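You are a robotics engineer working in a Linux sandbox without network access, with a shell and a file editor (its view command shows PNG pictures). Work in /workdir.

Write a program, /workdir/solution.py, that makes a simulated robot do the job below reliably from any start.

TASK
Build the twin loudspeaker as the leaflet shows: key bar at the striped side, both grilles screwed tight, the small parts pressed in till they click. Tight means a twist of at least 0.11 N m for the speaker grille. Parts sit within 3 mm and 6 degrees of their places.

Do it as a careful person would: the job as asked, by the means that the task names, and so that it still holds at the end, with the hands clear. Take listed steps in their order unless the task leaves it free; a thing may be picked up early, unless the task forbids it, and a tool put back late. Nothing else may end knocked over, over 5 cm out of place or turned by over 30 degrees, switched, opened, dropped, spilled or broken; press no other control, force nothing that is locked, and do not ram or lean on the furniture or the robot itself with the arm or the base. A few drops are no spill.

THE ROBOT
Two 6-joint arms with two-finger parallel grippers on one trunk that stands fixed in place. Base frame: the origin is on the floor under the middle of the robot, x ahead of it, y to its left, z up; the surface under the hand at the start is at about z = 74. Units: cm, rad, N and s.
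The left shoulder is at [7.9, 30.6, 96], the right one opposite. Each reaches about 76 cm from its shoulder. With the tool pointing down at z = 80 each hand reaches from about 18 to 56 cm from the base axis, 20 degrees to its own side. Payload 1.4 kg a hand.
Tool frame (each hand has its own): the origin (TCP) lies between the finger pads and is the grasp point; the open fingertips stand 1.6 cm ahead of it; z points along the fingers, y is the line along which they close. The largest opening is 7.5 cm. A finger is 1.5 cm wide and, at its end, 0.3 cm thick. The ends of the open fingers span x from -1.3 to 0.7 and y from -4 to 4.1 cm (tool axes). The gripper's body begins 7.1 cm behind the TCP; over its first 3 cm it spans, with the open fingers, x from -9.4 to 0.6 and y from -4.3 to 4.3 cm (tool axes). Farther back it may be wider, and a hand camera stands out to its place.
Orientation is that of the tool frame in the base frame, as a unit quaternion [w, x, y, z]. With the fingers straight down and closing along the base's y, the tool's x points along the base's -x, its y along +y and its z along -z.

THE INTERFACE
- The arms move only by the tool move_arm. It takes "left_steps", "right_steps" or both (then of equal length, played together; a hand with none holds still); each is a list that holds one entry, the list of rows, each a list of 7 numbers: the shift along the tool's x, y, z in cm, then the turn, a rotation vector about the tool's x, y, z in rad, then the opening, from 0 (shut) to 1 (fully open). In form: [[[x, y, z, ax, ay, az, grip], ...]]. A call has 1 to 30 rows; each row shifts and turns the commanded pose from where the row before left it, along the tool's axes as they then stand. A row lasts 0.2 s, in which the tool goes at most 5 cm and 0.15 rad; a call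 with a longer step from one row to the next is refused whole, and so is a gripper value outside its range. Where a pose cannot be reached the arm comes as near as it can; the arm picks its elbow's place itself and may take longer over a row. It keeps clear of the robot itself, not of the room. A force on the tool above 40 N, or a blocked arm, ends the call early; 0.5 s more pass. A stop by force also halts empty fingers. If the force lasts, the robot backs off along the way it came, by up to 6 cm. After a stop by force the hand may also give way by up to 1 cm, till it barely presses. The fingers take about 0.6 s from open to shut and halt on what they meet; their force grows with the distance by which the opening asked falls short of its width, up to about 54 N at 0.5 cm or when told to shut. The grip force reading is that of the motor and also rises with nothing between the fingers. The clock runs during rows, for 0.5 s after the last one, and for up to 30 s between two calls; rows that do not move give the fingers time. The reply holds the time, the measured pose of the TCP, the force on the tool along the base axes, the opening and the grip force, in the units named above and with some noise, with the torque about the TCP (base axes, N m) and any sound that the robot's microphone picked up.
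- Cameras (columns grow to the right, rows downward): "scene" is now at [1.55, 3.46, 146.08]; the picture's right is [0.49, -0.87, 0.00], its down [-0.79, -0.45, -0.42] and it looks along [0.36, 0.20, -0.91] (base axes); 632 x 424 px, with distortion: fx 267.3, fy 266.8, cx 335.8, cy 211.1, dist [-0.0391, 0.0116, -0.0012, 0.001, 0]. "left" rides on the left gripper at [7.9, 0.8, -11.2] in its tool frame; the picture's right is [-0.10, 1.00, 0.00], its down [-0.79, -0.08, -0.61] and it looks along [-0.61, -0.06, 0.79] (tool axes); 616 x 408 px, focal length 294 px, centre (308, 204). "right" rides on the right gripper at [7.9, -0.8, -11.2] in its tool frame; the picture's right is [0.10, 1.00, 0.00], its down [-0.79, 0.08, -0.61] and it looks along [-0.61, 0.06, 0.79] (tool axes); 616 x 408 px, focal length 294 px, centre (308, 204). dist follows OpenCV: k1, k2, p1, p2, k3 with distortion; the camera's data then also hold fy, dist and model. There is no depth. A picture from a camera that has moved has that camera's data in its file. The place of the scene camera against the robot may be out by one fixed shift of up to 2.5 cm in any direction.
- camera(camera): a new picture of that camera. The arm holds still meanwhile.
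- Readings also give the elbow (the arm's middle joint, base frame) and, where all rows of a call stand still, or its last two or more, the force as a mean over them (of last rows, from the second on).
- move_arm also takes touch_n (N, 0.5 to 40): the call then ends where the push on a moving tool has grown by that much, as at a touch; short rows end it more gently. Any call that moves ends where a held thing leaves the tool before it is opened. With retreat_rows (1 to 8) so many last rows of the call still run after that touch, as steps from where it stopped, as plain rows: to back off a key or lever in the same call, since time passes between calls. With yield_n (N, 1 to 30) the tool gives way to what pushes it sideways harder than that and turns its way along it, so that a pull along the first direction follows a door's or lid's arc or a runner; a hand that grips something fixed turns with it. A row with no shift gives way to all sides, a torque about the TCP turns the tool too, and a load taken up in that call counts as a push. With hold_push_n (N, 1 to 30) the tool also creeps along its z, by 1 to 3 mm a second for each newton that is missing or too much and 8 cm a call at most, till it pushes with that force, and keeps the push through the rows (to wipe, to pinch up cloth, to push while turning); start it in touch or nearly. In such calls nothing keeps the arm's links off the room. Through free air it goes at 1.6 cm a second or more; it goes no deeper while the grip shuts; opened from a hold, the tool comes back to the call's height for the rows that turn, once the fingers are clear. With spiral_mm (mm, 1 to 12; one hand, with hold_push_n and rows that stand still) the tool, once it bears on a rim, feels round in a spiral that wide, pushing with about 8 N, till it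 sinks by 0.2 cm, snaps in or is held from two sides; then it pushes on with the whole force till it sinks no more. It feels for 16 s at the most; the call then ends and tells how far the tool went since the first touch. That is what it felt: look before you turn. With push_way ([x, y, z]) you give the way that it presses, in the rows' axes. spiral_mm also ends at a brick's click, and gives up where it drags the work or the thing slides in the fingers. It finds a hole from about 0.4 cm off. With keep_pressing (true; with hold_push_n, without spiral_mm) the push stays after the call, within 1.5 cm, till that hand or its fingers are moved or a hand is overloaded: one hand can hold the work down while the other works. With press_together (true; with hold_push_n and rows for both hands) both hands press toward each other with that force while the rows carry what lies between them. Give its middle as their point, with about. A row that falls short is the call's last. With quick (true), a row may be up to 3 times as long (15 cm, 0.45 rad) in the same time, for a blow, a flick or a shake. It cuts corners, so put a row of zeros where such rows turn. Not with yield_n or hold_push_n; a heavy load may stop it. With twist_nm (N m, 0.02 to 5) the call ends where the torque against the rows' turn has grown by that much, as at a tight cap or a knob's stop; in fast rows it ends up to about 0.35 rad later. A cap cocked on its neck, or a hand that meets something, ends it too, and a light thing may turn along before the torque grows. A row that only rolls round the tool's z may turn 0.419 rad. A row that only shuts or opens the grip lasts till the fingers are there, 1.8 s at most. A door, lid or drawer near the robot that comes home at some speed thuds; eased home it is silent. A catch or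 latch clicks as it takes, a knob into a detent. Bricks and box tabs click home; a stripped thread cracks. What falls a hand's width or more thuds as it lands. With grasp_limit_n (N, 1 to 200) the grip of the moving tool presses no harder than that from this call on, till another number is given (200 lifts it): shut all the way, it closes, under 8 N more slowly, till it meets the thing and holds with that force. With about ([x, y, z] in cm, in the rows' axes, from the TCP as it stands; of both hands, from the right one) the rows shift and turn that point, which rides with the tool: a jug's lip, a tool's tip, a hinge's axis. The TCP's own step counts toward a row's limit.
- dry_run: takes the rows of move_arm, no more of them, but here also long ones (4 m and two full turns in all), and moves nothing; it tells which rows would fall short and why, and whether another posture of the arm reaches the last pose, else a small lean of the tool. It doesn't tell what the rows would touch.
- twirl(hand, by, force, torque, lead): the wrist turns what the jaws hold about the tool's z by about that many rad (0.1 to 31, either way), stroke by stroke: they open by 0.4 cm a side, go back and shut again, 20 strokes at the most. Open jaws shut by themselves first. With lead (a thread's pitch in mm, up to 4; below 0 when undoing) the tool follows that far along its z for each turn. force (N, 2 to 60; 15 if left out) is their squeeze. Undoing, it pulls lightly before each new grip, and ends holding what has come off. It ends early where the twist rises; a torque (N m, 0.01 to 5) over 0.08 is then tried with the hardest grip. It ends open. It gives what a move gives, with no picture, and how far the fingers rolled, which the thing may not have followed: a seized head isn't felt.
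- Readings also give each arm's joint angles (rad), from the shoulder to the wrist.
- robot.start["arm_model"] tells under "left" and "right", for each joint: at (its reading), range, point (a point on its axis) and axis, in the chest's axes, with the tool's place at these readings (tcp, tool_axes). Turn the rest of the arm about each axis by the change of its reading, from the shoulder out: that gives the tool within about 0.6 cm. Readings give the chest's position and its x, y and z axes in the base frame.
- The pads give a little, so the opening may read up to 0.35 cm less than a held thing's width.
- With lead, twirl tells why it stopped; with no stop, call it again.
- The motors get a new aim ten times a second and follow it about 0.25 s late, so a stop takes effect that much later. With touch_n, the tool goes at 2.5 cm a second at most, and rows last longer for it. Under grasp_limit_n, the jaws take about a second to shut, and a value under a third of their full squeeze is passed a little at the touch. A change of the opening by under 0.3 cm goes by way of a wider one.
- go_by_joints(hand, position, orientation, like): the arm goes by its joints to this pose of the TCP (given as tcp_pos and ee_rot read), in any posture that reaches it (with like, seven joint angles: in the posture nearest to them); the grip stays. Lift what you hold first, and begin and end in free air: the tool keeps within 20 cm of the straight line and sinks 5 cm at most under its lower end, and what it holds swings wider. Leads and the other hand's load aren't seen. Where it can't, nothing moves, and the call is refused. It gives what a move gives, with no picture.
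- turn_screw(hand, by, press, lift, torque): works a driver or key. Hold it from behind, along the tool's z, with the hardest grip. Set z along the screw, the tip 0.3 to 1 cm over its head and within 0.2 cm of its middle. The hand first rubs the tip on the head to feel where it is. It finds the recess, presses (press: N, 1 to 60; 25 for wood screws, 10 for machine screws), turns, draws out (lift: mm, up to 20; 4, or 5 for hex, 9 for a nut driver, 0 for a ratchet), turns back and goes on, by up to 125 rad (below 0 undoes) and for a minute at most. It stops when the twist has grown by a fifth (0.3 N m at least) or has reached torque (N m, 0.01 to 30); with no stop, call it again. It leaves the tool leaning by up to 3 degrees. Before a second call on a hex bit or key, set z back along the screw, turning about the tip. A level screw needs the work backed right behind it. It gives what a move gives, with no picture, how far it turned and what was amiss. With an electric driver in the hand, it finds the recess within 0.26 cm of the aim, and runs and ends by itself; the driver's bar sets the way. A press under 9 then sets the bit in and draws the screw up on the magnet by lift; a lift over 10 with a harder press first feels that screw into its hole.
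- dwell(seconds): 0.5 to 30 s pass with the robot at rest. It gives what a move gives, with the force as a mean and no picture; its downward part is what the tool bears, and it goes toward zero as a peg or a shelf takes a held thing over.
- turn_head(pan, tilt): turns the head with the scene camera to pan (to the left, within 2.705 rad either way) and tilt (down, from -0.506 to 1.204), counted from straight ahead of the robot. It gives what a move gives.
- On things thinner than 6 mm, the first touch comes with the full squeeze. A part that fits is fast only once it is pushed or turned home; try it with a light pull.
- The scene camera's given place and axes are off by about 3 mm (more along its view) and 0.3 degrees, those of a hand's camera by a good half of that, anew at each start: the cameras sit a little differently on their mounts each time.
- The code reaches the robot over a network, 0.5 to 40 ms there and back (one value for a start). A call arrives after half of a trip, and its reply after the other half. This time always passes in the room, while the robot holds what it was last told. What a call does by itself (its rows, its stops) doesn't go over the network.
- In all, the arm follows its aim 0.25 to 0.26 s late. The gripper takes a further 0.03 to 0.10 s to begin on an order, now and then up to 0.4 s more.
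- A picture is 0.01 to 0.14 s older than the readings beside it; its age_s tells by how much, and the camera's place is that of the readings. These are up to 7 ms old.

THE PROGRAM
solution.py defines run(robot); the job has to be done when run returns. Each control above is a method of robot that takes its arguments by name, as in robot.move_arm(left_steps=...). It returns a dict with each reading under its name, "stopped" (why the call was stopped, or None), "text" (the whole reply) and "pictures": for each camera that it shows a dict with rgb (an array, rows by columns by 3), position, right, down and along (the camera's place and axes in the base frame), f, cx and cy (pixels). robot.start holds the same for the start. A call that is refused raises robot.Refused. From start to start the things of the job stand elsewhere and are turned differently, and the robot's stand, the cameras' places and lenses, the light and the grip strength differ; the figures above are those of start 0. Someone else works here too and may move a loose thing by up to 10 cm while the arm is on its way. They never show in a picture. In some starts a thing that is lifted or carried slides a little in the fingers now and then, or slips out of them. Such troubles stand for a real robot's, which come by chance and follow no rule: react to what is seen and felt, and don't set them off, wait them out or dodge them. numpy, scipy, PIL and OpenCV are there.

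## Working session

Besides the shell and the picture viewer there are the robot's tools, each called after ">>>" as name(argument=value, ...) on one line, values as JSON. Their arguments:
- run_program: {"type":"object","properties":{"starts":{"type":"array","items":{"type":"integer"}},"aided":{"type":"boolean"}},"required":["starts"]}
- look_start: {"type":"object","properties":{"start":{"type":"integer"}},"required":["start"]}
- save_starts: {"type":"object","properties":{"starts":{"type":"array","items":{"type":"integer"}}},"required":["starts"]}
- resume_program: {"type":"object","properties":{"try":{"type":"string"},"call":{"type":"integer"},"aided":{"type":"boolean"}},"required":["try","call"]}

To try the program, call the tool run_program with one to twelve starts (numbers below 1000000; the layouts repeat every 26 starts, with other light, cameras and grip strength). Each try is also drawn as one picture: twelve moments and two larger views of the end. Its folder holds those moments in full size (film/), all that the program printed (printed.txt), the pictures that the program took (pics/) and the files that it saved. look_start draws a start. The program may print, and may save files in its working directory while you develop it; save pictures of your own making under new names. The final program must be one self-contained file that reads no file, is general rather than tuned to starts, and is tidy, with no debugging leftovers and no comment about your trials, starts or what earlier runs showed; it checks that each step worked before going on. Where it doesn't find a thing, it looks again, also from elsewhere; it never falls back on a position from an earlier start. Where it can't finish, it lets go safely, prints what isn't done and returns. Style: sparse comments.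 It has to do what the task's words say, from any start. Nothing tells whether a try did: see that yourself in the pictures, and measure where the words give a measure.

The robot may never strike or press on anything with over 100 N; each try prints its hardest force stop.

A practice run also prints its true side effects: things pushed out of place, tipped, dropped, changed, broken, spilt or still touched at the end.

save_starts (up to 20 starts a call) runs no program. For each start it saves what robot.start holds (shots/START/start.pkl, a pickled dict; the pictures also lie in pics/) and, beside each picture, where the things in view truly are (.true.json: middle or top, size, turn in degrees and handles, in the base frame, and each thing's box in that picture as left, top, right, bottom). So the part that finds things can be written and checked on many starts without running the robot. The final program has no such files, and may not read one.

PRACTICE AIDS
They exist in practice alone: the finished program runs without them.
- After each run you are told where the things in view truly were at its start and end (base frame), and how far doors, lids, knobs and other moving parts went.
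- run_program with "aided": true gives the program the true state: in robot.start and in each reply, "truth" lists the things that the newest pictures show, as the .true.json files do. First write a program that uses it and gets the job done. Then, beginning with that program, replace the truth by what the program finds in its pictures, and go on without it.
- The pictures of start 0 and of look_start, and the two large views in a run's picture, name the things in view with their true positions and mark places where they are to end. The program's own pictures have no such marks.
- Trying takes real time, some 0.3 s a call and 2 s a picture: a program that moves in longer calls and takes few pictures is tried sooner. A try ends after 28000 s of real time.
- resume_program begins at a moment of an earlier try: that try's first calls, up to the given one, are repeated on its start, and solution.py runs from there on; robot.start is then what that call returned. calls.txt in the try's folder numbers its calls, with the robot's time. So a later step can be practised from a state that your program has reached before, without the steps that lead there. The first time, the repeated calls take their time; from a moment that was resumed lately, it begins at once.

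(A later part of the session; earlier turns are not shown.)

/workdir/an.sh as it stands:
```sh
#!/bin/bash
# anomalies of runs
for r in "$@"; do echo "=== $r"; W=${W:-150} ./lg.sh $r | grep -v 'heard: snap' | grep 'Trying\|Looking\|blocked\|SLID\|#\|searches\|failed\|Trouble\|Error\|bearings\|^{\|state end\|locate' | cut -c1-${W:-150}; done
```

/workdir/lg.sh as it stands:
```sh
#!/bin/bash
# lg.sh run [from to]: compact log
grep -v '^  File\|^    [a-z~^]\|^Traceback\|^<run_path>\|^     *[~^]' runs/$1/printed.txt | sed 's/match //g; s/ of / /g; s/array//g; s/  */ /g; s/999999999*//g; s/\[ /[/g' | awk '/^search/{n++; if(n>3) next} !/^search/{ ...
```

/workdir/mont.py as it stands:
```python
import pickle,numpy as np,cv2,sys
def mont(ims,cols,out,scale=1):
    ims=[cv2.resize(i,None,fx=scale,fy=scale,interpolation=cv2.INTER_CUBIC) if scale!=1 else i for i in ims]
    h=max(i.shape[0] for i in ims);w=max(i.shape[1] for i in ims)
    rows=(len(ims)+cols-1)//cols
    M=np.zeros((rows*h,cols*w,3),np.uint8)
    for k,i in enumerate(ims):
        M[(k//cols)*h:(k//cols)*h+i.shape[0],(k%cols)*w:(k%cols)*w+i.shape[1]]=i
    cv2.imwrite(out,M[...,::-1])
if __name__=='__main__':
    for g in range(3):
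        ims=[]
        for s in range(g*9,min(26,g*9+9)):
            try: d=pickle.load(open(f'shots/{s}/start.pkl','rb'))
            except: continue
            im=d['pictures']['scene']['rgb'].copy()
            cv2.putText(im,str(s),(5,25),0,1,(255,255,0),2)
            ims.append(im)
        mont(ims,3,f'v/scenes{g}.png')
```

>>> run_program(starts=[105,109,120,127])

```text
start 105: the program ran to its end; ended at 2084 s after 1415 calls; force stops 0; side effects: none; picture: runs/037_start105/film.png
truly, at the start (base frame, cm): speaker case middle [62.1, -3.2, 76.5], turned -93.0 degrees; battery pack middle [59.1, 14.6, 74.9], turned 146.0 degrees; amplifier board middle [47.7, 43.1, 74.7], turned -156.0 degrees; damping pad middle [65.0, 40.6, 75.0], turned 171.0 degrees; damping pad middle [53.7, 33.3, 75.0], turned 26.0 degrees; baffle plate middle [42.1, 17.2, 74.7], turned 66.0 degrees; speaker driver middle [71.5, -44.2, 75.5], turned 152.0 degrees; speaker driver middle [44.1, -13.2, 75.5], turned 178.0 degrees; radio module middle [32.5, -8.2, 74.7], turned 39.0 degrees; push rivet middle [45.6, -7.9, 75.0], turned 22.0 degrees; push rivet middle [63.7, -44.5, 75.0], turned -142.0 degrees; push rivet middle [39.1, -33.4, 75.0], turned 111.0 degrees; push rivet middle [37.1, -28.6, 75.0], turned -88.0 degrees; speaker grille middle [46.5, -40.6, 74.6], turned -85.0 degrees; speaker grille middle [33.6, -45.6, 74.6], turned 101.0 degrees; tweeter middle [49.5, -22.6, 75.1], turned 80.0 degrees
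truly, at the end (base frame, cm): speaker case middle [36.2, 15.6, 76.5], turned -83.0 degrees; baffle plate middle [36.3, 15.5, 79.1], turned -83.0 degrees; push rivet middle [39.4, 26.0, 78.6], turned 47.0 degrees; push rivet middle [33.1, 5.2, 78.6], turned -76.0 degrees; push rivet middle [30.6, 24.8, 78.6], turned -10.0 degrees; speaker grille middle [36.7, 22.0, 79.6], turned -178.0 degrees; speaker grille middle [38.3, 9.3, 79.6], turned 2.0 degrees; tweeter middle [39.6, 16.0, 78.8], turned 142.0 degrees; bass tube middle [35.8, 15.5, 77.8], turned 27.0 degrees; red button middle [31.9, 20.0, 79.8], turned 152.0 degrees; white button middle [32.2, 17.3, 79.8], turned -160.0 degrees; yellow button middle [32.6, 14.5, 79.8], turned 103.0 degrees; volume knob middle [33.1, 10.5, 80.1], turned 1.0 degrees
 1332
== state yellow after call 1332 real 2199 s, cpu 205
fit white at 38.3, -1.3 left pitch 10 cost 0.4 short 0.1
  grip miss [ 0.5  -0.09 -0.11]  width 1.27 of 1.4 19.9 1352
   hosts [match 0.82 of 301, match 0.93 of 226] [1, 1]   held match 0.78 of 38 1 [0.26 0.02 2.43] [ 0.15 -1.25 18.65]  1356
   hosts [match 0.82 of 307, match 0.92 of 182] [2, 1]   held match 0.80 of 36 1 [0.26 0.02 2.43] [ 0.28 -0.49 19.14]  1360
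  aligned [-0.53  0.17 10.36] [ 0.31 -0.31  0.43] 1360
  lowered [-0.67  0.23  1.77] [0.6  0.28 0.42] to 0.6999999999999995 1361
  bore 3 [-0.81  0.35  1.39] [ 0.7 -1.2  2.9] 1362
   hosts [match 0.83 of 309, match 0.91 of 179] [0, 1]  seated? [match 0.84 of 61, match 0.84 of 60] [2, 8] [array([-4.8, -5.9, 10.7, -2.1,  3.3,  0. ]), array([-4.6, -5.7, 10.6, -1.8,  2.5, -0. ])] 1367
  pressed 2 [ 1.21 -0.75  2.35] [ 1.4 -1.3  3.6] 1372
  pressed 7 [0.14 0.01 1.51] [ 1.7 -1.9  8.2] 1374
  #1375 move_arm heard: snap
  pressed 13 [ 0.43 -0.07  0.19] [-1.4 -0.6 11.7] 1375
   hosts [match 0.82 of 309, match 0.90 of 192] [0, 1]  seated? [match 0.90 of 57, match 0.88 of 54] [1, 2] [array([-3.7, -4.2,  7.6, -0.9,  1.9,  0. ]), array([-3. , -3.7,  7. , -0.1,  0.3, -0. ])] 1378
== state white after call 1378 real 2252 s, cpu 208
fit red at 42.9, 1.0 left pitch 10 cost 0.2 short 0.1
  grip miss [-0.11  0.3  -0.14]  width 1.26 of 1.4 18.0 1387
   hosts [match 0.86 of 285, match 0.90 of 186] [1, 0]   held match 0.84 of 38 0 [ 0.25 -0.01  2.37] [-0.32 -0.13 17.36]  1391
   hosts [match 0.88 of 274, match 0.88 of 152] [1, 0]   held match 0.81 of 38 2 [ 0.27 -0.01  2.38] [ 0.26  0.63 17.84]  1396
  aligned [ 0.16  0.28 11.05] [0.12 0.78 0.06] 1396
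  lowered [-0.13  0.15  1.53] [0.37 1.64 0.04] to 0.6999999999999995 1397
  bore 3 [-0.31  0.24  1.23] [-1.9  1.1  3.8] 1398
   hosts [match 0.85 of 301, match 0.87 of 143] [0, 0]  seated? [match 0.85 of 36, match 0.83 of 37] [0, 0] [array([ 0.3, -0.3,  1.5, -1.8, -1.4, -0. ]), array([ 0.2,  0.3,  1.2, -0.5, -0.4, -0. ])] 1403
  pressed 2 [-0.48 -0.35  2.37] [ 1.2 -0.5  3.8] 1408
  pressed 7 [-1.19 -0.25  1.24] [ 0.8 -1.1  6. ] 1410
  #1411 move_arm heard: snap
  pressed 13 [-1.28 -0.44  0.09] [-0.5  0.  12.1] 1411
   hosts [match 0.84 of 310, match 0.86 of 148] [0, 0]  seated? [match 0.52 of 62, match 0.71 of 51] [6, 0] [array([-6.6, -8. , 12.5, -4.3,  7.5,  0. ]), array([-0. , -0.1,  0.3,  0. , -0.3, -0. ])] 1414
== state red after call 1414 real 2300 s, cpu 210
== state end after call 1415 real 2302 s, cpu 210

start 109: the program ran to its end; ended at 2035 s after 1356 calls; force stops 0; side effects: none; picture: runs/037_start109/film.png
truly, at the start (base frame, cm): speaker case middle [53.0, 15.0, 76.5], turned -90.0 degrees; battery pack middle [62.8, 24.0, 74.9], turned 90.0 degrees; amplifier board middle [62.2, 55.6, 74.7], turned -69.0 degrees; damping pad middle [35.0, 57.8, 75.0], turned -49.0 degrees; damping pad middle [59.7, 37.2, 75.0], turned -111.0 degrees; baffle plate middle [34.7, 34.3, 74.7], turned -67.0 degrees; speaker driver middle [34.7, 12.3, 75.5], turned 45.0 degrees; speaker driver middle [65.5, -1.9, 75.5], turned 91.0 degrees; radio module middle [40.0, -33.4, 74.7], turned 156.0 degrees; push rivet middle [65.4, -11.9, 75.0], turned -43.0 degrees; push rivet middle [29.0, -13.8, 75.0], turned 70.0 degrees; push rivet middle [42.7, -19.5, 75.0], turned 9.0 degrees; speaker grille middle [32.6, -27.7, 74.6], turned 104.0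 degrees; speaker grille middle [53.9, -28.1, 74.6], turned -3.0 degrees; tweeter middle [58.0, -20.7, 75.1], turned 160.0 degrees; bass tube middle [35.0, -5.4, 75.7], turned 124.0 degrees
truly, at the end (base frame, cm): speaker case middle [36.0, 12.2, 76.5], turned -15.0 degrees; baffle plate middle [36.0, 12.2, 79.1], turned -15.0 degrees; push rivet middle [44.4, 5.4, 78.6], turned -4.0 degrees; push rivet middle [46.7, 13.9, 78.6], turned 169.0 degrees; push rivet middle [27.6, 19.0, 78.6], turned 105.0 degrees; push rivet middle [25.3, 10.6, 78.6], turned 56.0 degrees; speaker grille middle [42.5, 11.7, 79.6], turned -30.0 degrees; speaker grille middle [30.1, 15.0, 79.6], turned -125.0 degrees; tweeter middle [36.8, 15.4, 78.8], turned -157.0 degrees; bass tube middle [35.8, 11.7, 77.8], turned 91.0 degrees; red button middle [30.1, 9.8, 79.8], turned -85.0 degrees; white button middle [32.8, 9.1, 79.8], turned 46.0 degrees; yellow button middle [35.6, 8.4, 79.8], turned 147.0 degrees; volume knob middle [39.4, 7.3, 80.1], turned -146.0 degrees
f 337, match 0.90 of 191] [1, 4]  seated? [match 0.80 of 59, match 0.80 of 58] [3, 9] [array([-1.9, -8.1, 11.5, -4.4,  0.7, -0. ]), array([-1.8, -7.8, 11.4, -3.5,  0.3, -0. ])] 1277
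  pressed 2 [0.23 0.11 2.76] [-0.3 -0.6  2.2] 1282
  pressed 7 [-0.28 -0.7   1.22] [-1.7 -2.1  8.2] 1284
  #1285 move_arm heard: snap
  pressed 13 [ 0.02 -0.65 -1.01] [-1.4 -1.1 12.8] 1285
   hosts [match 0.74 of 338, match 0.90 of 195] [1, 3]  seated? [match 0.85 of 56, match 0.79 of 53] [1, 2] [array([-0.9, -5.3,  6.9, -2.8, -1.6,  0. ]), array([-1.1, -4.5,  6.5, -0.4, -0.1, -0. ])] 1288
== state white after call 1288 real 2246 s, cpu 217
shift red at 66.7, 6.5 left pitch 40 [48. 24. 74.] tilt 0
  grip miss [-0.04  0.15 -0.28]  width 1.26 of 1.4 25.4 1304
   held match 0.45 of 50 2 [0.98 0.01 2.03] [ 0.58  1.23 13.21]  1308
  set down [ 1.68 -0.91 -1.33] [ 0.02 -0.27  0.04]
fit red at 48.1, 23.9 left pitch 10 cost 0.2 short 0.1
  grip miss [ 0.78 -0.08  0.25]  width 1.27 of 1.4 23.5 1324
   hosts [match 0.76 of 218, match 0.81 of 133] [1, 4]   held match 0.79 of 37 2 [ 0.11 -0.    2.44] [ -0.88  -1.17 -18.83]  1328
   hosts [match 0.72 of 216, match 0.79 of 81] [2, 3]   held match 0.78 of 31 0 [ 0.11 -0.    2.44] [ -0.43  -0.12 -17.35]  1331
  aligned [ 0.24 -0.14 10.77] [-0.52 -0.06  1.41] 1331
  lowered [ 0.31 -0.33  1.38] [-0.15  0.45  1.38] to 0.6999999999999995 1332
  bore 3 [ 0.26 -0.19  1.2 ] [-0.1 -0.7  3.9] 1333
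   hosts [match 0.73 of 251, match 0.76 of 84] [1, 9]  seated? [match 0.78 of 34, match 0.63 of 51] [0, 2] [array([ 0.5, -0.7,  0.6, -1.8, -0.8, -0. ]), array([ 1.4, -0.7, -0.3, -1. , -1.6, -0. ])] 1338
   hosts [match 0.76 of 221, match 0.82 of 121] [2, 3]  locate match 0.79 of 39 [-4.97 -3.88  0.67] [-2.69 -0.39 -3.21] 1340
   hosts [match 0.74 of 314, match 0.79 of 152] [1, 4]  locate match 0.72 of 53 [-4.97 -3.72  0.76] [ 2.37 -1.83 -3.27] 1342
   hosts [match 0.70 of 155, match 0.70 of 137] [4, 2]  locate match 0.58 of 53 [-4.98 -3.73  0.72] [ 1.71 -0.74 -3.26] 1344
  pressed 2 [ 2.49 -1.    3.04] [-1.3  0.6  2.7] 1348
  pressed 7 [ 2.34 -0.8   1.66] [-1.6  0.8  7. ] 1350
  #1351 move_arm heard: snap
  pressed 13 [ 1.91 -0.52  0.65] [-1.3  0.  12.9] 1351
   hosts [match 0.58 of 185, match 0.71 of 138] [0, 4]  seated? [match 0.54 of 65, match 0.62 of 51] [27, 0] [array([  9.1,  17.8,  32.3, -17.5,   6.6,  -0.1]), array([0.8, 1.8, 3.6, 0. , 0.1, 0. ])] 1354
== state red after call 1354 real 2352 s, cpu 228
== state end after call 1356 real 2355 s, cpu 228

start 120: the program ran to its end; ended at 1799 s after 1254 calls; force stops 0; side effects: none; picture: runs/037_start120/film.png
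truly, at the start (base frame, cm): speaker case middle [52.4, 3.5, 76.5], turned -89.0 degrees; battery pack middle [33.8, 46.3, 74.9], turned 8.0 degrees; amplifier board middle [63.2, 27.0, 74.7], turned -119.0 degrees; damping pad middle [65.3, 39.3, 75.0], turned 94.0 degrees; damping pad middle [51.5, 50.4, 75.0], turned -51.0 degrees; baffle plate middle [37.6, 31.4, 74.7], turned -25.0 degrees; speaker driver middle [31.0, 0.8, 75.5], turned 107.0 degrees; speaker driver middle [33.5, -17.0, 75.5], turned 166.0 degrees; radio module middle [51.3, -40.2, 74.7], turned 172.0 degrees; push rivet middle [67.6, 12.0, 75.0], turned 130.0 degrees; push rivet middle [43.2, -28.1, 75.0], turned 14.0 degrees; push rivet middle [63.3, -1.3, 75.0], turned -106.0 degrees; push rivet middle [57.7, -43.0, 75.0], turned -160.0 degrees; speaker grille middle [43.6, -21.6, 74.6], turned -102.0 degrees; speaker grille middle [47.8, -47.6, 74.6], turned 61.0 degrees; tweeter middle [39.4, -0.2, 75.1], turned 14.0 degrees
truly, at the end (base frame, cm): speaker case middle [35.7, 14.1, 76.5], turned -29.0 degrees; baffle plate middle [35.7, 14.1, 79.1], turned -29.0 degrees; push rivet middle [46.5, 13.1, 78.6], turned 157.0 degrees; push rivet middle [29.2, 22.7, 78.6], turned 83.0 degrees; push rivet middle [42.3, 5.4, 78.6], turned -145.0 degrees; push rivet middle [24.9, 15.0, 78.6], turned -93.0 degrees; speaker grille middle [30.7, 18.2, 79.6], turned 129.0 degrees; speaker grille middle [41.9, 12.0, 79.6], turned -46.0 degrees; tweeter middle [37.3, 16.9, 78.8], turned 34.0 degrees; bass tube middle [35.5, 13.6, 77.8], turned -144.0 degrees; red button middle [29.5, 13.2, 80.0], turned -43.0 degrees; white button middle [31.9, 11.8, 79.8], turned -104.0 degrees; yellow button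 middle [34.4, 10.4, 79.8], turned 66.0 degrees; volume knob middle [37.9, 8.5, 80.1], turned -138.0 degrees
   hosts [match 0.78 of 307, match 0.90 of 198] [2, 4]   held match 0.67 of 38 0 [ 0.31 -0.01  2.44] [-0.67  0.72 72.97]  1187
  aligned [-0.03 -0.42 10.04] [-0.92  0.2   0.34] 1188
  lowered [0.66 0.75 7.08] [-0.8   0.11  0.37] to 0.6999999999999995 1189
  urged 4 [0.67 0.99 6.76] 1190
  urged 7 [0.29 1.23 5.74] 1191
   hosts [match 0.78 of 307, match 0.90 of 199] [1, 4]   held match 0.70 of 31 1 [ 0.33 -0.02  2.45] [-0.63  0.71 72.93]  1193
  blocked [0.87 1.46 7.38] [-0.98  0.2   0.41] 1193
   hosts [match 0.77 of 325, match 0.90 of 197] [3, 3]   held match 0.64 of 38 0 [ 0.32 -0.02  2.45] [-0.78  0.79 73.01]  1198
  aligned [-0.15 -0.39  9.76] [-1.15  0.18  0.49] 1198
  lowered [-0.35 -1.03  0.66] [-1.66  0.52  0.43] to 0.6999999999999995 1199
  bore 3 [-0.38 -0.84  0.38] [-2.2 -3.6  3.3] 1200
   hosts [match 0.79 of 338, match 0.89 of 190] [0, 3]  seated? [match 0.69 of 61, match 0.67 of 60] [4, 10] [array([ 0.8, -7.8, 10.5, -5.5, -3.6, -0. ]), array([ 0.3, -7.6, 10.7, -3.9, -0.1,  0. ])] 1205
  pressed 2 [-0.31 -0.38  1.95] [-0.5 -0.9  2.6] 1212
  pressed 7 [-0.79 -1.17  0.27] [1.3 0.5 7.5] 1213
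  #1214 move_arm heard: snap
  pressed 13 [-0.65 -1.38 -1.93] [ 1.4  3.8 14.5] 1214
   hosts [match 0.80 of 344, match 0.89 of 194] [0, 2]  seated? [match 0.83 of 58, match 0.77 of 53] [2, 3] [array([ 0.8, -5.6,  7.1, -3.4, -3.7,  0. ]), array([ 0.1, -4.6,  6.5, -0.7, -0.2,  0. ])] 1217
== state white after call 1217 real 2065 s, cpu 125
fit red at 33.8, -6.8 right pitch 10 cost 0.2 short 0.1
  grip miss [-0.11  0.28  0.75]  width 1.28 of 1.4 22.1 1225
   hosts [match 0.80 of 319, match 0.89 of 177] [2, 2]   held match 0.80 of 40 0 [0.44 0.   2.31] [-0.55  0.49 21.42]  1229
   hosts [match 0.80 of 289, match 0.88 of 157] [3, 2]   held match 0.77 of 34 0 [0.44 0.   2.31] [-0.07  0.47 20.75]  1236
  aligned [ 0.21  0.18 10.54] [-0.28  0.46 -0.81] 1236
  lowered [ 0.19 -0.23  1.78] [-0.67  0.68 -0.82] to 0.6999999999999995 1237
  bore 3 [ 0.34 -0.24  1.46] [-0.3 -1.9  3.3] 1238
  #1240 move_arm heard: snap
  pressed 2 [ 0.07 -1.19  2.45] [1.4 3.6 3.8] 1246
  pressed 7 [ 0.12 -1.85  1.53] [-0.5  0.4  7.9] 1248
  pressed 13 [-0.28 -2.25  0.22] [ 1.6  2.3 14.8] 1249
   hosts [match 0.80 of 350, match 0.85 of 150] [1, 2]  seated? [match 0.72 of 51, match 0.62 of 52] [2, 6] [array([-0.7,  1. ,  2.3,  4. ,  3.8,  0. ]), array([ 0.3, -1.6,  4.5,  0. ,  0.1, -0. ])] 1252
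== state red after call 1252 real 2120 s, cpu 127
== state end after call 1254 real 2126 s, cpu 127

start 127: the program ran to its end; ended at 2042 s after 1479 calls; force stops 0; side effects: none; picture: runs/037_start127/film.png
truly, at the start (base frame, cm): speaker case middle [53.0, 10.0, 76.5], turned -90.0 degrees; battery pack middle [32.2, 15.3, 74.9], turned -72.0 degrees; amplifier board middle [65.2, 27.7, 74.7], turned -117.0 degrees; damping pad middle [29.6, 28.6, 75.0], turned 125.0 degrees; damping pad middle [56.2, 40.5, 75.0], turned 129.0 degrees; baffle plate middle [42.0, 35.8, 74.7], turned -89.0 degrees; speaker driver middle [40.0, 3.6, 75.5], turned 135.0 degrees; speaker driver middle [41.7, 14.3, 75.5], turned -68.0 degrees; radio module middle [42.2, -10.6, 74.7], turned -150.0 degrees; push rivet middle [36.4, -19.0, 75.0], turned 105.0 degrees; push rivet middle [65.4, 5.3, 75.0], turned 61.0 degrees; push rivet middle [41.8, -26.6, 75.0], turned 133.0 degrees; speaker grille middle [32.2, -8.5, 74.6], turned -176.0 degrees; speaker grille middle [41.6, -34.6, 74.6], turned -61.0 degrees; tweeter middle [53.7, -30.1, 75.1], turned -49.0 degrees; bass tube middle [62.3, -16.7, 75.7], turned 15.0 degrees
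truly, at the end (base frame, cm): speaker case middle [32.5, -2.5, 76.5], turned -90.0 degrees; amplifier board middle [31.0, -7.3, 75.6], turned -90.0 degrees; baffle plate middle [32.4, -2.5, 79.1], turned -90.0 degrees; speaker driver middle [33.6, -8.9, 78.1], turned 144.0 degrees; push rivet middle [36.9, 7.4, 78.6], turned 167.0 degrees; push rivet middle [28.0, -12.3, 78.6], turned 16.0 degrees; push rivet middle [36.8, -12.4, 78.6], turned -32.0 degrees; push rivet middle [28.1, 7.5, 78.6], turned 154.0 degrees; speaker grille middle [33.6, -8.9, 79.6], turned 6.0 degrees; speaker grille middle [33.6, 3.9, 79.6], turned 177.0 degrees; tweeter middle [35.7, -2.5, 78.8], turned -5.0 degrees; bass tube middle [31.9, -2.5, 77.8], turned 32.0 degrees; red button middle [28.7, 2.5, 80.0], turned -29.0 degrees; white button middle [28.7, -0.3, 80.0], turned -109.0 degrees; yellow button middle [28.6, -3.1, 80.0], turned -50.0 degrees; volume knob middle [28.6, -7.1, 80.1], turned -75.0 degrees

  urged 7 [0.98 1.7  7.2 ] 1409
   hosts [match 0.74 of 214, match 0.87 of 131] [3, 16]   held match 0.56 of 33 1 [0.18 0.02 2.27] [-0.54 -0.92  3.92]  1411
  blocked [1.49 1.96 8.06] [-0.57 -0.92  1.14] 1411
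   hosts [match 0.72 of 219, match 0.87 of 125] [3, 12]   held match 0.63 of 40 2 [0.18 0.03 2.27] [-0.95 -0.87  3.72]  1414
  aligned [-0.49 -0.49 10.87] [-0.97 -0.87  0.95] 1414
  lowered [-0.44 -0.72  2.12] [-1.42 -0.56  0.95] to 0.6999999999999995 1415
  bore 3 [-0.58 -0.95  1.88] [1.  1.9 3.8] 1416
  #1418 move_arm heard: snap
  pressed 2 [-1.11 -1.44  2.86] [-0.3 -1.1  4.1] 1425
  pressed 7 [-1.15 -1.55  2.4 ] [-0.1  1.1  7.3] 1427
  pressed 13 [-1.39 -1.93  1.69] [ 1.1  0.2 13.7] 1428
   hosts [match 0.76 of 243, match 0.89 of 175] [1, 13]  seated? [match 0.81 of 60, match 0.70 of 56] [3, 4] [array([ 7. , -4.5, 11.1, -3.5, -4.2, -0. ]), array([ 5.5, -3.4,  9.7, -0.9, -1. ,  0. ])] 1431
== state white after call 1431 real 2282 s, cpu 188
fit red at 39.8, -21.8 right pitch 10 cost 0.2 short 0.1
  grip miss [-0.27  0.2  -0.16]  width 1.25 of 1.4 23.4 1443
   hosts [match 0.72 of 213, match 0.89 of 177] [5, 11]   held match 0.67 of 37 0 [ 0.1  -0.    2.31] [-0.44  0.62 42.28]  1447
   hosts [match 0.73 of 207, match 0.87 of 139] [4, 12]   held match 0.77 of 30 1 [ 0.11 -0.    2.32] [-0.66  0.32 43.5 ]  1452
  aligned [-0.23 -0.12 10.26] [-0.76  0.09  1.35] 1452
  lowered [1.35 2.07 7.33] [-0.47 -0.14  1.27] to 0.6999999999999995 1453
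  urged 4 [1.31 2.11 7.33] 1454
  urged 7 [1.03 2.28 6.98] 1455
   hosts [match 0.73 of 201, match 0.87 of 143] [3, 14]   held match 0.76 of 30 0 [0.12 0.   2.32] [-0.62  0.23 43.52]  1457
  blocked [1.5  2.3  7.91] [-0.69  0.03  1.35] 1457
   hosts [match 0.72 of 208, match 0.87 of 136] [2, 12]   held match 0.77 of 30 0 [0.13 0.   2.32] [-1.07  0.82 43.35]  1462
  aligned [-0.31 -0.44 10.38] [-1.31  0.41  1.19] 1462
  lowered [ 0.01 -0.42  1.84] [-1.61  0.59  1.19] to 0.6999999999999995 1463
  bore 3 [-0.39 -0.2   1.73] [2.1 2.  3.8] 1464
  #1466 move_arm heard: snap
  pressed 2 [0.88 1.18 2.61] [-1.7 -1.4  3.1] 1472
  pressed 7 [0.69 0.74 2.  ] [-0.3  0.6  8.4] 1474
  pressed 13 [0.5  0.7  1.41] [ 0.1  1.4 12.6] 1475
   hosts [match 0.77 of 228, match 0.82 of 135] [1, 7]  seated? [match 0.74 of 50, match 0.71 of 51] [3, 5] [array([ 0.7,  0.8,  0.8,  1.3, -7.5,  0. ]), array([-0.1,  0.2,  1.4, -0.5, -0.4, -0. ])] 1478
== state red after call 1478 real 2344 s, cpu 189
== state end after call 1479 real 2347 s, cpu 189
```

View /workdir/runs/037_start127/film.png

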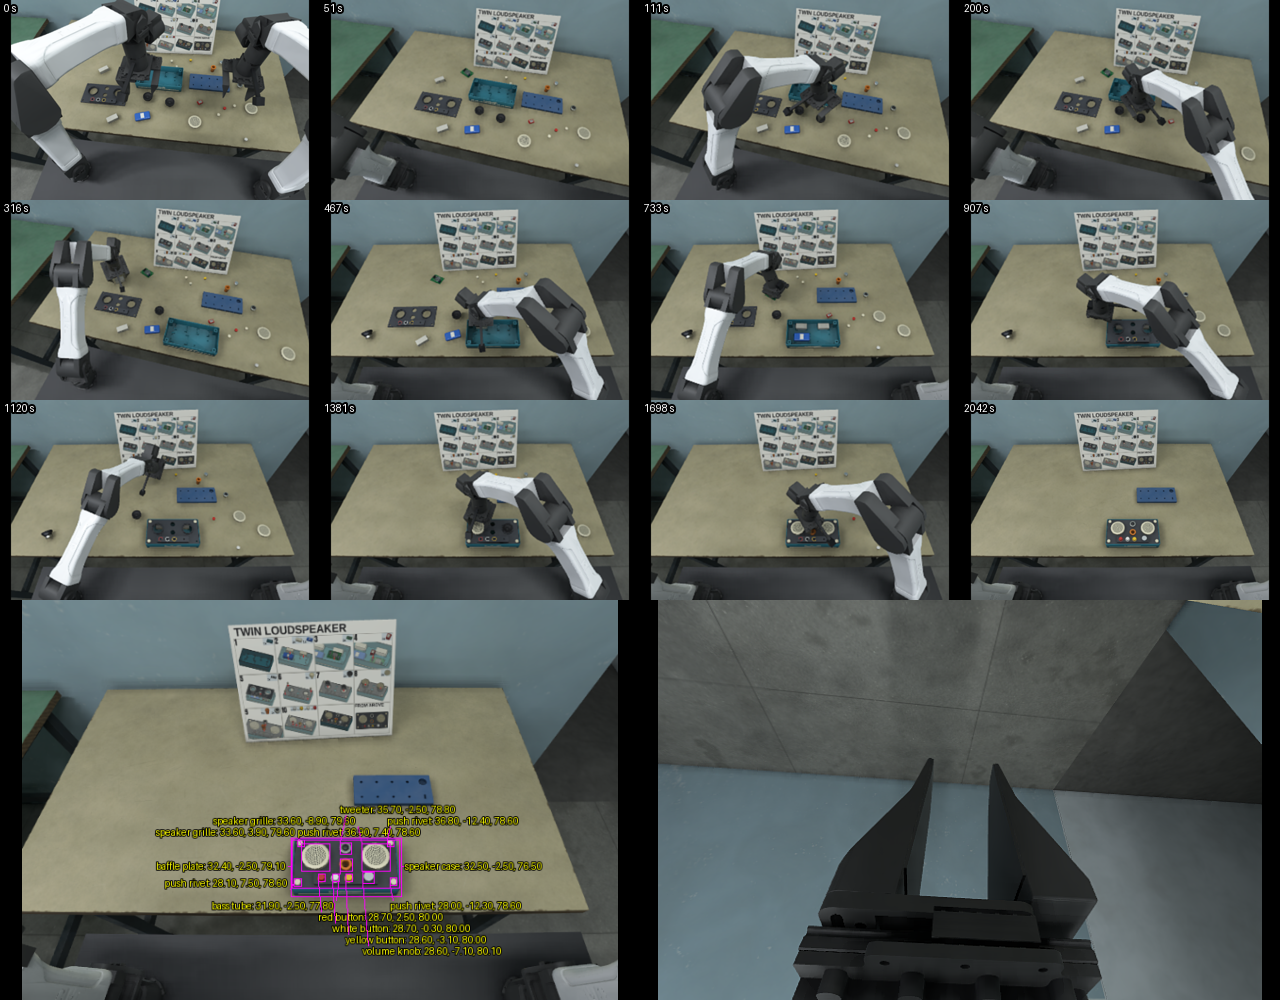

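```bash
cd /workdir && ./an.sh 037_start105 037_start109 037_start120 037_start127; sed -n '1236,1243p' runs/037_start120/calls.txt | cut -c1-300
```

```text
=== 037_start105
bearings False 2258 38
bearings True 0 71
{} [(knob at 67.0, -37.6, 89)]
 hosts [0.78 385] [0] locate 0.93 81 [-5.07 3.52 0.86] [-0.04 25.17 178.23] 181
 hosts [0.80 497] [0] locate 0.91 74 [-5.08 3.42 1.02] [-0.26 -25.45 -177.98] 183
 hosts [0.71 402] [2] locate 0.85 83 [-5.08 3.43 1. ] [-0.27 -25.09 -178. ] 185
Trying again: the pad sits askew.
 hosts [0.66 440] [0] locate 0.91 81 [-4.94 4. 0.57] [-0.19 -3.58 179.79] 210
 hosts [0.79 503] [0] locate 0.87 74 [-4.94 3.93 0.64] [-0.08 3.9 -179.83] 212
 hosts [0.88 403] [1] locate 0.89 76 [-4.95 3.92 0.65] [-0.28 3.39 -179.78] 214
 blocked [-0.17 -0.04 6.14] [0.12 0.11 -0.1 ] 257
 blocked [-0.04 -0.46 6.07] [-0.02 0.13 -0.24] 263
 hosts [0.74 338] [3] locate 0.86 88 [5.05 3.7 0.83] [-0.39 23.18 178.39] 275
 hosts [0.76 365] [1] locate 0.87 77 [5.01 3.53 1.01] [0.51 -23.68 -178.41] 277
 hosts [0.79 470] [1] locate 0.93 78 [5.01 3.54 1. ] [0.44 -23.7 -178.4 ] 279
Trying again: the pad sits askew.
 blocked [2.13 -1.32 6.82] [-0.04 -0.02 0.08] 384
 blocked [0.33 0.54 2.29] [-0.66 0.07 0.41] 415
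 blocked [0.58 0.61 1.95] [-0.77 -0.12 0.62] 422
 blocked [0.68 0.76 1.87] [-0.64 0.1 0.09] 431
 SLID 0.24 54 held 0.73 55 3 [0.56 -0.01 2.33] [0.26 0.31 -14.21] 650
 blocked [1.08 2.16 8.21] [-0.03 0.28 0.16] 1252
 blocked [1.37 2.38 8.02] [-0.26 0.67 0.38] 1269
 blocked [1.04 1.35 8.07] [-0.92 1.12 0.65] 1280
 blocked [1.14 2.85 7.77] [-0.6 1.28 0.79] 1287
== state end after call 1415 real 2302 s, cpu 210
=== 037_start109
bearings True 0 38
{} []
Looking for the case again.
 blocked [3.29 -1.19 6.91] [-0.38 -0.31 -0.03] 165
 blocked [-2.33 1.03 6.68] [-0.12 0.58 -0.04] 173
 blocked [1.59 1.01 5.98] [-0.05 -0.38 0.06] 180
 blocked [-0.27 -0.24 6.78] [0.51 0.17 -0.26] 213
 blocked [1.17 0.28 6.71] [0.48 0.08 0.08] 221
 blocked [1.65 0.94 6.68] [0.34 0.17 -0.05] 233
 blocked [2.01 -1.29 7.22] [-0.02 -0.7 -0.14] 287
Looking for the rivet again.
 blocked [2.32 -1.43 27.61] [-0.38 0.19 -5.09] 1017
 hosts [0.76 221, 0.82 121] [2, 3] locate 0.79 39 [-4.97 -3.88 0.67] [-2.69 -0.39 -3.21] 1340
 hosts [0.74 314, 0.79 152] [1, 4] locate 0.72 53 [-4.97 -3.72 0.76] [2.37 -1.83 -3.27] 1342
 hosts [0.70 155, 0.70 137] [4, 2] locate 0.58 53 [-4.98 -3.73 0.72] [1.71 -0.74 -3.26] 1344
== state end after call 1356 real 2355 s, cpu 228
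=== 037_start120
bearings True 0 42
{} []
 blocked [-0.19 0.64 4.98] [1.07 -0.24 -0.17] 131
 blocked [0.92 1.84 13.07] [1.32 0.24 0.75] 380
 SLID 0.41 54 held 0.76 54 2 [1.25 0.02 2.21] [-0.76 -2.69 20.43] 508
 blocked [2.3 -1.63 12.34] [-0.92 -0.44 -1.94] 544
 hosts [0.71 192, 0.85 214] [1, 1] SLID 0.62 75 held 0.81 73 3 [1.1 0.01 4.26] [1.95 2.27 32.9 ] 630
 blocked [2.3 -1.22 7.81] [-0.37 -0.3 0.54] 1081
 blocked [0.87 1.46 7.38] [-0.98 0.2 0.41] 1193
== state end after call 1254 real 2126 s, cpu 127
=== 037_start127
bearings True 0 39
{} []
 #98 move_arm stopped in row 8 (right hand): the held thing left the tool; the commanded pose is now the measured one
Looking for the driver again.
 hosts [0.47 362] [3]Looking for the case again.
 blocked [-1.16 -0.63 5.96] [-0.01 0.19 0.38] 222
 blocked [-1.02 -0.98 6.14] [0.09 -0.05 0.28] 230
 blocked [-0.51 0.53 6.04] [0.51 -0.12 0.5 ] 237
 blocked [-0.12 -0.8 6.17] [0.43 -0.66 0.27] 247
 blocked [-1.62 0.03 6.26] [0.64 -0.33 0.75] 254
 blocked [-0.69 -1.05 6.23] [0.06 0.25 0.62] 262
Trying again: the pad doesn't go in.
 blocked [0.13 0.34 5.6 ] [0.52 0.3 0.28] 295
 blocked [-1.37 0.22 6.97] [-0.28 0.82 0.13] 352
 blocked [-1.23 0.85 6.78] [-0.1 0.8 -0.12] 361
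 blocked [-1.12 0.08 6.67] [-0.26 0.82 0.17] 374
 blocked [-0.74 0.52 6.63] [-0.1 0.73 0.37] 383
 blocked [-2.38 0.2 6.81] [-0.27 0.65 0.08] 394
 blocked [-0.39 0.97 5.87] [0.02 0.45 0.19] 402
Trying again: the pad doesn't go in.
 hosts [0.80 252, 0.44 293] [1, 1] SLID 0.52 115 held 0.81 119 3 [0.07 -0.01 2.35] [9.31 -9.82 89.83] 539
 blocked [0.57 0.62 1.96] [0.11 -0.16 0.05] 550
 blocked [0.74 1.55 13.1 ] [0.66 -0.37 -2.14] 629
 blocked [0.97 1.82 13.07] [0.52 -0.12 -0.36] 641
 hosts [0.52 317, 0.85 367] [4, 35] locate 0.88 92 [6.44 1.15 0.68] [0.4 0.05 88.61] 1132
 hosts [0.74 309, 0.75 290] [12, 0] locate 0.82 92 [6.42 1.17 0.64] [0.33 0.05 88.61] 1134
 hosts [0.81 252, 0.91 117] [2, 15] locate 0.88 93 [6.41 1.17 0.61] [0.15 0.12 88.61] 1136
 blocked [2.86 2.73 11.14] [0.73 -0.9 0.32] 1227
 blocked [2.18 2.37 7.64] [0.32 -0.57 0.31] 1304
 blocked [1.49 1.96 8.06] [-0.57 -0.92 1.14] 1411
 blocked [1.5 2.3 7.91] [-0.69 0.03 1.35] 1457
== state end after call 1479 real 2347 s, cpu 189
1236 1768.8 s camera
1237 1770.6 s move_arm
1238 1772.1 s move_arm
1239 1773.7 s move_arm
1240 1775.0 s move_arm
1241 1776.8 s move_arm
1242 1777.9 s move_arm
1243 1779.7 s move_arm
```

```bash
cd /workdir && ls runs/037_start127 | grep -v '^v[0-9]\|^o[0-9]\|^state' ; W=200 ./lg.sh 037_start127 | grep -n 'fit knob' ; W=200 ./lg.sh 037_start127 | awk '/fit knob/{p=1} p' | grep -v 'hosts.*held' | head -60
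```

```text
aims.pkl
calls.txt
film
film.png
pics
printed.txt
solution.py
440:fit knob at 47.8, -32.0 right pitch 10 cost 0.1 short 0.0
fit knob at 47.8, -32.0 right pitch 10 cost 0.1 short 0.0
 grip miss [-0.34 -0.09 0.38] width 1.99 2.1 22.2 1290
 aligned [0. 0.2 10.29] [0.02 -0.22 0.29] 1299
 lowered [1.79 2.03 7.18] [0.24 -0.42 0.33] to 0.65 1300
 urged 4 [1.9 2.06 7.22] 1301
 urged 7 [1.89 1.99 7.01] 1302
 blocked [2.18 2.37 7.64] [0.32 -0.57 0.31] 1304
 aligned [-0.39 -0.03 10.39] [0.19 -0.37 -0.28] 1314
 lowered [-0.07 -0.26 2.27] [-0.23 -0.12 -0.3 ] to 0.65 1315
 down [0.16 0.05 1.02] [-0.23 -0.03 -0.3 ] 1316
 bore 6 [0.25 -0.09 0.91] [-0.9 0.1 6.9] 1317
 #1318 move_arm heard: snap
 bore 12 [-0.16 -0.32 -0.41] [-1.2 -0.7 10.9] 1318
 pressed 2 [-0.89 -1.04 1.61] [1.5 0.7 3.1] 1327
 pressed 7 [-1.19 -1.36 1.09] [-0.8 -1.3 7.5] 1328
 pressed 13 [-1.33 -1.69 0.57] [0.7 0.7 14.3] 1329
 hosts [0.80 300, 0.86 188] [0, 1] seated? [0.88 55, 0.84 65] [1, 1] [([-1.9, 1.3, -1.8, 1.5, 2.2, 0. ]), ([0.1, -0.2, 0.4, 0.3, 0.3, -0. ])] 1332
== state knob after call 1332 real 2151 s, cpu 177
shift yellow at 67.1, -4.6 right pitch 46 [48. -32. 74.] tilt 0
 grip miss [-0.53 -0.12 0.41] width 1.27 1.4 22.1 1341
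 held 0.55 50 8 [1.06 -0. 1.9 ] [-0.04 -0.77 -25.38] 1345
 set down [1.97 1.13 -0.77] [0.11 -0.45 0.2 ]
fit yellow at 48.3, -31.9 right pitch 10 cost 0.2 short 0.1
 grip miss [-0.59 -0.85 0.09] width 1.27 1.4 18.9 1360
 aligned [-0.13 0.28 10.79] [-0.09 -0.06 1.1 ] 1370
 lowered [0.98 1.11 7.34] [-0.21 -0.06 1.07] to 0.65 1371
 urged 4 [0.98 1.22 7.39] 1372
 urged 7 [-1.51 -1.87 1.93] 1373
 bore 3 [-1.58 -1.87 1.9 ] [-1.4 -0.8 2.6] 1374
 #1376 move_arm heard: snap
 pressed 2 [-0.47 -0.18 2.79] [0.1 1.5 2.1] 1384
 pressed 7 [-0.73 -0.7 2.17] [-0.8 1.3 8.1] 1386
 pressed 13 [-0.83 -0.95 1.28] [-0.4 0.4 13.6] 1387
 hosts [0.78 259, 0.90 159] [0, 14] seated? [0.71 52, 0.69 52] [0, 1] [([1.4, -1.4, 3.8, 0.1, 1.1, -0. ]), ([2.1, -1.6, 4.3, 0. , -0.1, -0. ])] 1390
== state yellow after call 1390 real 2227 s, cpu 185
fit white at 25.9, -30.3 right pitch 10 cost 0.3 short 0.1
 grip miss [0.27 -0.1 0.56] width 1.28 1.4 19.5 1398
 aligned [0.05 0.18 9.72] [-0.55 -0.42 1.21] 1406
 lowered [0.88 1.6 7.45] [-0.43 -0.56 1.2 ] to 0.65 1407
 urged 4 [1.01 1.84 7.56] 1408
 urged 7 [0.98 1.7 7.2 ] 1409
 blocked [1.49 1.96 8.06] [-0.57 -0.92 1.14] 1411
 aligned [-0.49 -0.49 10.87] [-0.97 -0.87 0.95] 1414
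 lowered [-0.44 -0.72 2.12] [-1.42 -0.56 0.95] to 0.65 1415
 bore 3 [-0.58 -0.95 1.88] [1. 1.9 3.8] 1416
 #1418 move_arm heard: snap
 pressed 2 [-1.11 -1.44 2.86] [-0.3 -1.1 4.1] 1425
 pressed 7 [-1.15 -1.55 2.4 ] [-0.1 1.1 7.3] 1427
 pressed 13 [-1.39 -1.93 1.69] [1.1 0.2 13.7] 1428
 hosts [0.76 243, 0.89 175] [1, 13] seated? [0.81 60, 0.70 56] [3, 4] [([7. , -4.5, 11.1, -3.5, -4.2, -0. ]), ([5.5, -3.4, 9.7, -0.9, -1. , 0. ])] 1431
== state white after call 1431 real 2282 s, cpu 188
fit red at 39.8, -21.8 right pitch 10 cost 0.2 short 0.1
 grip miss [-0.27 0.2 -0.16] width 1.25 1.4 23.4 1443
 aligned [-0.23 -0.12 10.26] [-0.76 0.09 1.35] 1452
 lowered [1.35 2.07 7.33] [-0.47 -0.14 1.27] to 0.65 1453
 urged 4 [1.31 2.11 7.33] 1454
 urged 7 [1.03 2.28 6.98] 1455
 blocked [1.5 2.3 7.91] [-0.69 0.03 1.35] 1457
 aligned [-0.31 -0.44 10.38] [-1.31 0.41 1.19] 1462
 lowered [0.01 -0.42 1.84] [-1.61 0.59 1.19] to 0.65 1463
```

```bash
cd /workdir && for r in runs/03[3-7]*; do echo $r $(grep -B1 'heard: snap' $r/printed.txt | grep -c '^  bore 3 ') $(grep -c 'heard: snap' $r/printed.txt); done; grep -h 'heard' runs/*/printed.txt | sed 's/.*heard/heard/' | sort | uniq -c
```

```text
runs/033_start42 0 4
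runs/033_start54 3 11
runs/033_start58 0 11
runs/033_start67 0 5
runs/034_start67 0 0
runs/035_start67 0 0
runs/036_start27 0 5
runs/036_start30 0 7
runs/036_start35 0 5
runs/036_start39 0 5
runs/037_start105 0 11
runs/037_start109 0 11
runs/037_start120 1 11
runs/037_start127 3 11
      2 heard: pop
    118 heard: snap
      1 heard: snap | stopped in row 5 (right hand): it sank and bears again, or is held from two sides; the commanded pose is now the measured one
```

```bash
cd /workdir && W=200 ./lg.sh 037_start127 | awk '/fit pad/{p=1} /fit battery/{p=0} p' | grep -v '^ urged\|^ lowered' | cut -c1-150 | head -90; cat ov.py zo.py zz.py
```

```text
fit pad at 55.7, 40.9 left pitch 26 cost 1.0 short 0.1
 grip miss [0.12 0.21 0.53] width 4.97 5.0 22.0 164
 hosts [0.64 354] [0] held 0.53 63 7 [0.71 0.02 2.26] [-2.04 -2.12 89.59] 168
 hosts [0.56 359] [4] held 0.85 63 1 [0.7 0.02 2.27] [0.2 -0.12 89.81] 171
 aligned [-0.88 1.04 11.22] [0.21 0.06 -0.11] 171
 hosts [0.47 362] [3]Looking for the case again.
 175
 held 0.47 63 1 [0.69 0.01 2.28] [0.38 -0.18 0.28] 179
 set down [-0.57 -0.98 0.12] [-0.08 0.04 -0.02]
fit pad at 48.0, 5.9 right pitch 26 cost 1.1 short 0.1
 grip miss [0.95 -0.58 0.47] width 4.97 5.0 21.8 207
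 hosts [0.79 341] [0] held 0.55 63 5 [0.68 0. 2.27] [2.41 -1.7 -89.93] 211
 hosts [0.67 340] [1] held 0.90 63 0 [0.68 0.01 2.26] [0.12 0.45 -89.94] 215
 hosts [0.65 339] [4] held 0.90 63 0 [0.68 0.01 2.26] [0.02 0.09 -89.95] 218
 aligned [0.07 0.14 10.09] [0.07 0.03 0.35] 218
 hosts [0.56 342] [1] held 0.90 60 0 [0.68 0.01 2.26] [-0.16 0.16 -89.91] 222
 blocked [-1.16 -0.63 5.96] [-0.01 0.19 0.38] 222
 hosts [0.66 340] [0] held 0.90 63 0 [0.68 0.01 2.25] [0.49 0.23 -90.05] 226
 aligned [-0.11 0.37 11.74] [0.45 -0.18 0.26] 226
 hosts [0.56 344] [1] held 0.90 60 0 [0.68 0.01 2.25] [0.1 0.05 -90.06] 230
 blocked [-1.02 -0.98 6.14] [0.09 -0.05 0.28] 230
 hosts [0.66 339] [2] held 0.90 63 0 [0.68 0.01 2.25] [0.71 0.31 -89.98] 233
 aligned [-0.15 0.85 12.1 ] [0.64 -0.28 0.38] 233
 hosts [0.54 340] [1] held 0.90 60 0 [0.69 0.01 2.25] [0.48 0.32 -89.88] 237
 blocked [-0.51 0.53 6.04] [0.51 -0.12 0.5 ] 237
 hosts [0.63 340] [0] held 0.91 63 0 [0.69 0.02 2.24] [0.84 -0.06 -90.2 ] 243
 aligned [0.45 -0.39 11.23] [0.49 -0.59 0.18] 243
 hosts [0.55 346] [0] held 0.91 60 0 [0.69 0.02 2.24] [0.85 -0.16 -90.09] 247
 blocked [-0.12 -0.8 6.17] [0.43 -0.66 0.27] 247
 hosts [0.63 356] [3] held 0.90 63 0 [0.69 0.02 2.24] [0.83 0.22 -89.79] 250
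 aligned [-1.58 -0.7 12.05] [0.66 -0.41 0.56] 250
 hosts [0.55 343] [1] held 0.90 60 0 [0.69 0.02 2.24] [0.75 0.28 -89.51] 254
 blocked [-1.62 0.03 6.26] [0.64 -0.33 0.75] 254
 hosts [0.67 324] [2] held 0.90 63 0 [0.69 0.02 2.24] [0.72 0.33 -89.87] 258
 aligned [2.32 0.88 12.65] [0.66 -0.28 0.42] 258
 hosts [0.55 342] [2] held 0.90 60 0 [0.69 0.02 2.24] [-0.16 0.27 -89.75] 262
 blocked [-0.69 -1.05 6.23] [0.06 0.25 0.62] 262
Trying again: the pad doesn't go in.
 263
 held 0.73 63 2 [0.68 0.02 2.23] [-0.31 -0.33 -179.69] 267
 set down [2.23 -1.51 -1.43] [-0.09 -0.47 -0.1 ]
fit pad at 46.2, -46.0 right pitch 26 cost 1.2 short 0.1
 grip miss [0.06 0.78 0. ] width 4.93 5.0 20.8 283
 hosts [0.78 342] [1] held 0.56 63 3 [0.8 -0.01 2.4 ] [2.02 -2.17 -90.42] 287
 hosts [0.68 329] [0] held 0.89 63 0 [0.79 -0.01 2.41] [0.3 0.53 -90.36] 291
 aligned [0.92 0.87 11.83] [0.53 0.11 0.05] 291
 hosts [0.55 334] [1] held 0.88 61 0 [0.79 -0.01 2.42] [0.14 0.68 -90.16] 295
 blocked [0.13 0.34 5.6 ] [0.52 0.3 0.28] 295
 hosts [0.66 354] [1] held 0.90 63 0 [0.78 -0. 2.43] [0.21 0.11 -90.26] 300
 hosts [0.66 346] [28] held 0.89 63 0 [0.78 -0. 2.43] [0.53 0.19 -90.26] 302
 aligned [-0.2 -0.68 11.5 ] [0.44 -0.26 0.15] 302
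 down [0.23 0.62 4.58] [0.58 -0.15 0.17] 304
 bore 3 [-0.64 -0.58 3.44] [-1.6 -1.3 3. ] 305
 hosts [0.71 368] [1] seated? [0.88 84, 0.83 84] [1, 8] [([-0.7, 1.4, -0.1, 2.3, 0.4, -0.8]), ([-0.6, 0.5, 0.3, 1.3, -0. , -1.2])] 310
== state pad after call 310 real 476 s, cpu 88
shift pad at 29.2, 28.8 left pitch 10 [46. 2. 74.] tilt 0
 grip miss [0.6 1.01 0.37] width 4.92 5.0 21.4 318
 held 0.56 63 3 [0.28 0.02 2.38] [-0.9 -1.42 119.74] 322
 set down [-1.57 -0.56 -0.74] [0.24 0.14 -0.24]
fit pad at 45.9, 1.8 right pitch 26 cost 1.1 short 0.1
 grip miss [0.23 0.18 0.31] width 4.92 5.0 21.6 339
 hosts [0.81 335] [1] held 0.57 65 2 [1.01 -0. 2.39] [-1.82 -2.72 89.54] 343
 hosts [0.77 328] [1] held 0.90 65 1 [1.01 -0. 2.4 ] [0.18 0.52 89.64] 348
 aligned [-0.54 0.2 11.49] [-0.23 0.4 -0.08] 348
 hosts [0.71 328] [2] held 0.90 62 1 [1.01 0. 2.4 ] [0.47 0.89 89.93] 352
 blocked [-1.37 0.22 6.97] [-0.28 0.82 0.13] 352
 hosts [0.76 323] [5] held 0.90 65 0 [1. 0.01 2.41] [0.14 0.58 89.46] 357
 aligned [-0.36 -0.21 11.13] [-0.3 0.42 -0.31] 357
 hosts [0.69 326] [4] held 0.90 62 0 [1. 0.01 2.42] [0.6 0.73 89.68] 361
 blocked [-1.23 0.85 6.78] [-0.1 0.8 -0.12] 361
 hosts [0.75 333] [3] held 0.89 65 0 [1. 0.01 2.42] [0.23 0.77 89.86] 370
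 aligned [-1.69 -0.98 10.37] [-0.36 0.59 0.06] 370
 hosts [0.70 328] [4] held 0.90 62 0 [0.99 0.01 2.43] [0.49 0.87 89.98] 374
 blocked [-1.12 0.08 6.67] [-0.26 0.82 0.17] 374
 hosts [0.75 322] [1] held 0.91 65 0 [0.99 0.01 2.44] [-0.04 0.21 89.82] 379
 aligned [1.04 -0.11 11.47] [-0.17 0.06 0.03] 379
 hosts [0.70 330] [2] held 0.90 62 0 [0.99 0.01 2.44] [0.55 0.68 90.19] 383
 blocked [-0.74 0.52 6.63] [-0.1 0.73 0.37] 383
 hosts [0.74 342] [0] held 0.89 65 0 [0.99 0.01 2.45] [0.06 0.52 89.74] 390
 aligned [-2.42 0.59 11.23] [-0.31 0.32 -0.09] 390
 hosts [0.68 338] [1] held 0.89 62 0 [0.98 0.01 2.45] [0.35 0.75 89.96] 394
 blocked [-2.38 0.2 6.81] [-0.27 0.65 0.08] 394
 hosts [0.76 323] [2] held 0.91 65 0 [0.98 0.02 2.46] [0.31 -0.13 89.87] 398
 aligned [1.4 0.48 11.12] [0.26 0.07 0.03] 398
 hosts [0.56 332] [12] held 0.91 62 0 [0.98 0.02 2.46] [0.42 0.36 90.31] 402
 blocked [-0.39 0.97 5.87] [0.02 0.45 0.19] 402
Trying again: the pad doesn't go in.
 403
 held 0.54 65 1 [0.97 0.01 2.48] [0.2 0.18 0.04] 407
 set down [2.45 -0.92 -1.46] [-0.03 -0.58 -0.16]
import sys,glob,cv2,numpy as np
from mont import mont
d=glob.glob('runs/'+sys.argv[1])[0]
fs=[]
for a in sys.argv[2:]:
    if '-' in a:
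        lo,hi=map(int,a.split('-'));fs+=[f for f in sorted(glob.glob(d+'/o*.jpg')) if lo<=int(f[-8:-4])<=hi]
    else: fs.append(d+'/o%04d.jpg'%int(a))
ims=[cv2.imread(f)[...,::-1] for f in fs]
n=len(ims);cols=1 if n==1 else 2 if n<=6 else 3
mont(ims,cols,'v/a.png',1 if n<=6 else 0.7)
print(n)
# zoomed crops around the fingertips: zo.py run n n ...
import sys,glob,cv2,numpy as np,pickle
from mont import mont
ns=[];import os;D=int(os.environ.get('D',0))
for a in sys.argv[1:]:
    if 'start' in a: d=glob.glob('runs/'+a)[0]
    elif '-' in a:
        lo,hi=map(int,a.split('-'));ns+=[(d,n) for n in sorted(int(f[-8:-4]) for f in glob.glob(d+'/o*.jpg')) if lo<=n<=hi]
    else: ns.append((d,min((int(f[-8:-4]) for f in glob.glob(d+'/o*.jpg')),key=lambda n:abs(n-int(a)))))
ims=[]
for d,n in ns:
    raw=cv2.imdecode(pickle.load(open(d+'/v%04d.pkl'%n,'rb'))['rgb'],1)[:300][::-1,::-1]
    raw=(255*(raw/255.)**.75).astype(np.uint8);o=cv2.imread(d+'/o%04d.jpg'%n)[...,::-1]
    a=cv2.resize(raw[70+D:200+D,243:373],None,fx=2.4,fy=2.4,interpolation=cv2.INTER_CUBIC);b=cv2.resize(o[105+D*3//2:300+D*3//2,364:559],None,fx=1.6,fy=1.6,interpolation=cv2.INTER_CUBIC)
    im=np.vstack([a,b]);cv2.putText(im,str(n),(5,20),0,.7,(255,255,0),2);ims.append(im)
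mont(ims,6 if len(ims)>6 else len(ims),'v/a.png')
# zz.py run x0 y0 x1 y1 (flipped picture px) n n n : raw and overlay crops
import sys,glob,cv2,numpy as np,pickle
from mont import mont
d=glob.glob('runs/'+sys.argv[1])[0];x0,y0,x1,y1=map(int,sys.argv[2:6]);ims=[];k=min(380/(x1-x0),420/(y1-y0))
for a in sys.argv[6:]:
    n=min((int(f[-8:-4]) for f in glob.glob(d+'/o*.jpg')),key=lambda n:abs(n-int(a)))
    raw=cv2.imdecode(pickle.load(open(d+'/v%04d.pkl'%n,'rb'))['rgb'],1)[:300][::-1,::-1]
    raw=(255*(raw/255.)**.75).astype(np.uint8);o=cv2.imread(d+'/o%04d.jpg'%n)[...,::-1]
    a=cv2.resize(raw[y0:y1,x0:x1],None,fx=k,fy=k,interpolation=cv2.INTER_CUBIC);b=cv2.resize(o[y0*3//2:y1*3//2,x0*3//2:x1*3//2],a.shape[1::-1],interpolation=cv2.INTER_CUBIC)
    im=np.vstack([a,b]);cv2.putText(im,str(n),(5,20),0,.7,(255,255,0),2);ims.append(im)
mont(ims,min(len(ims),6),'v/a.png')
```

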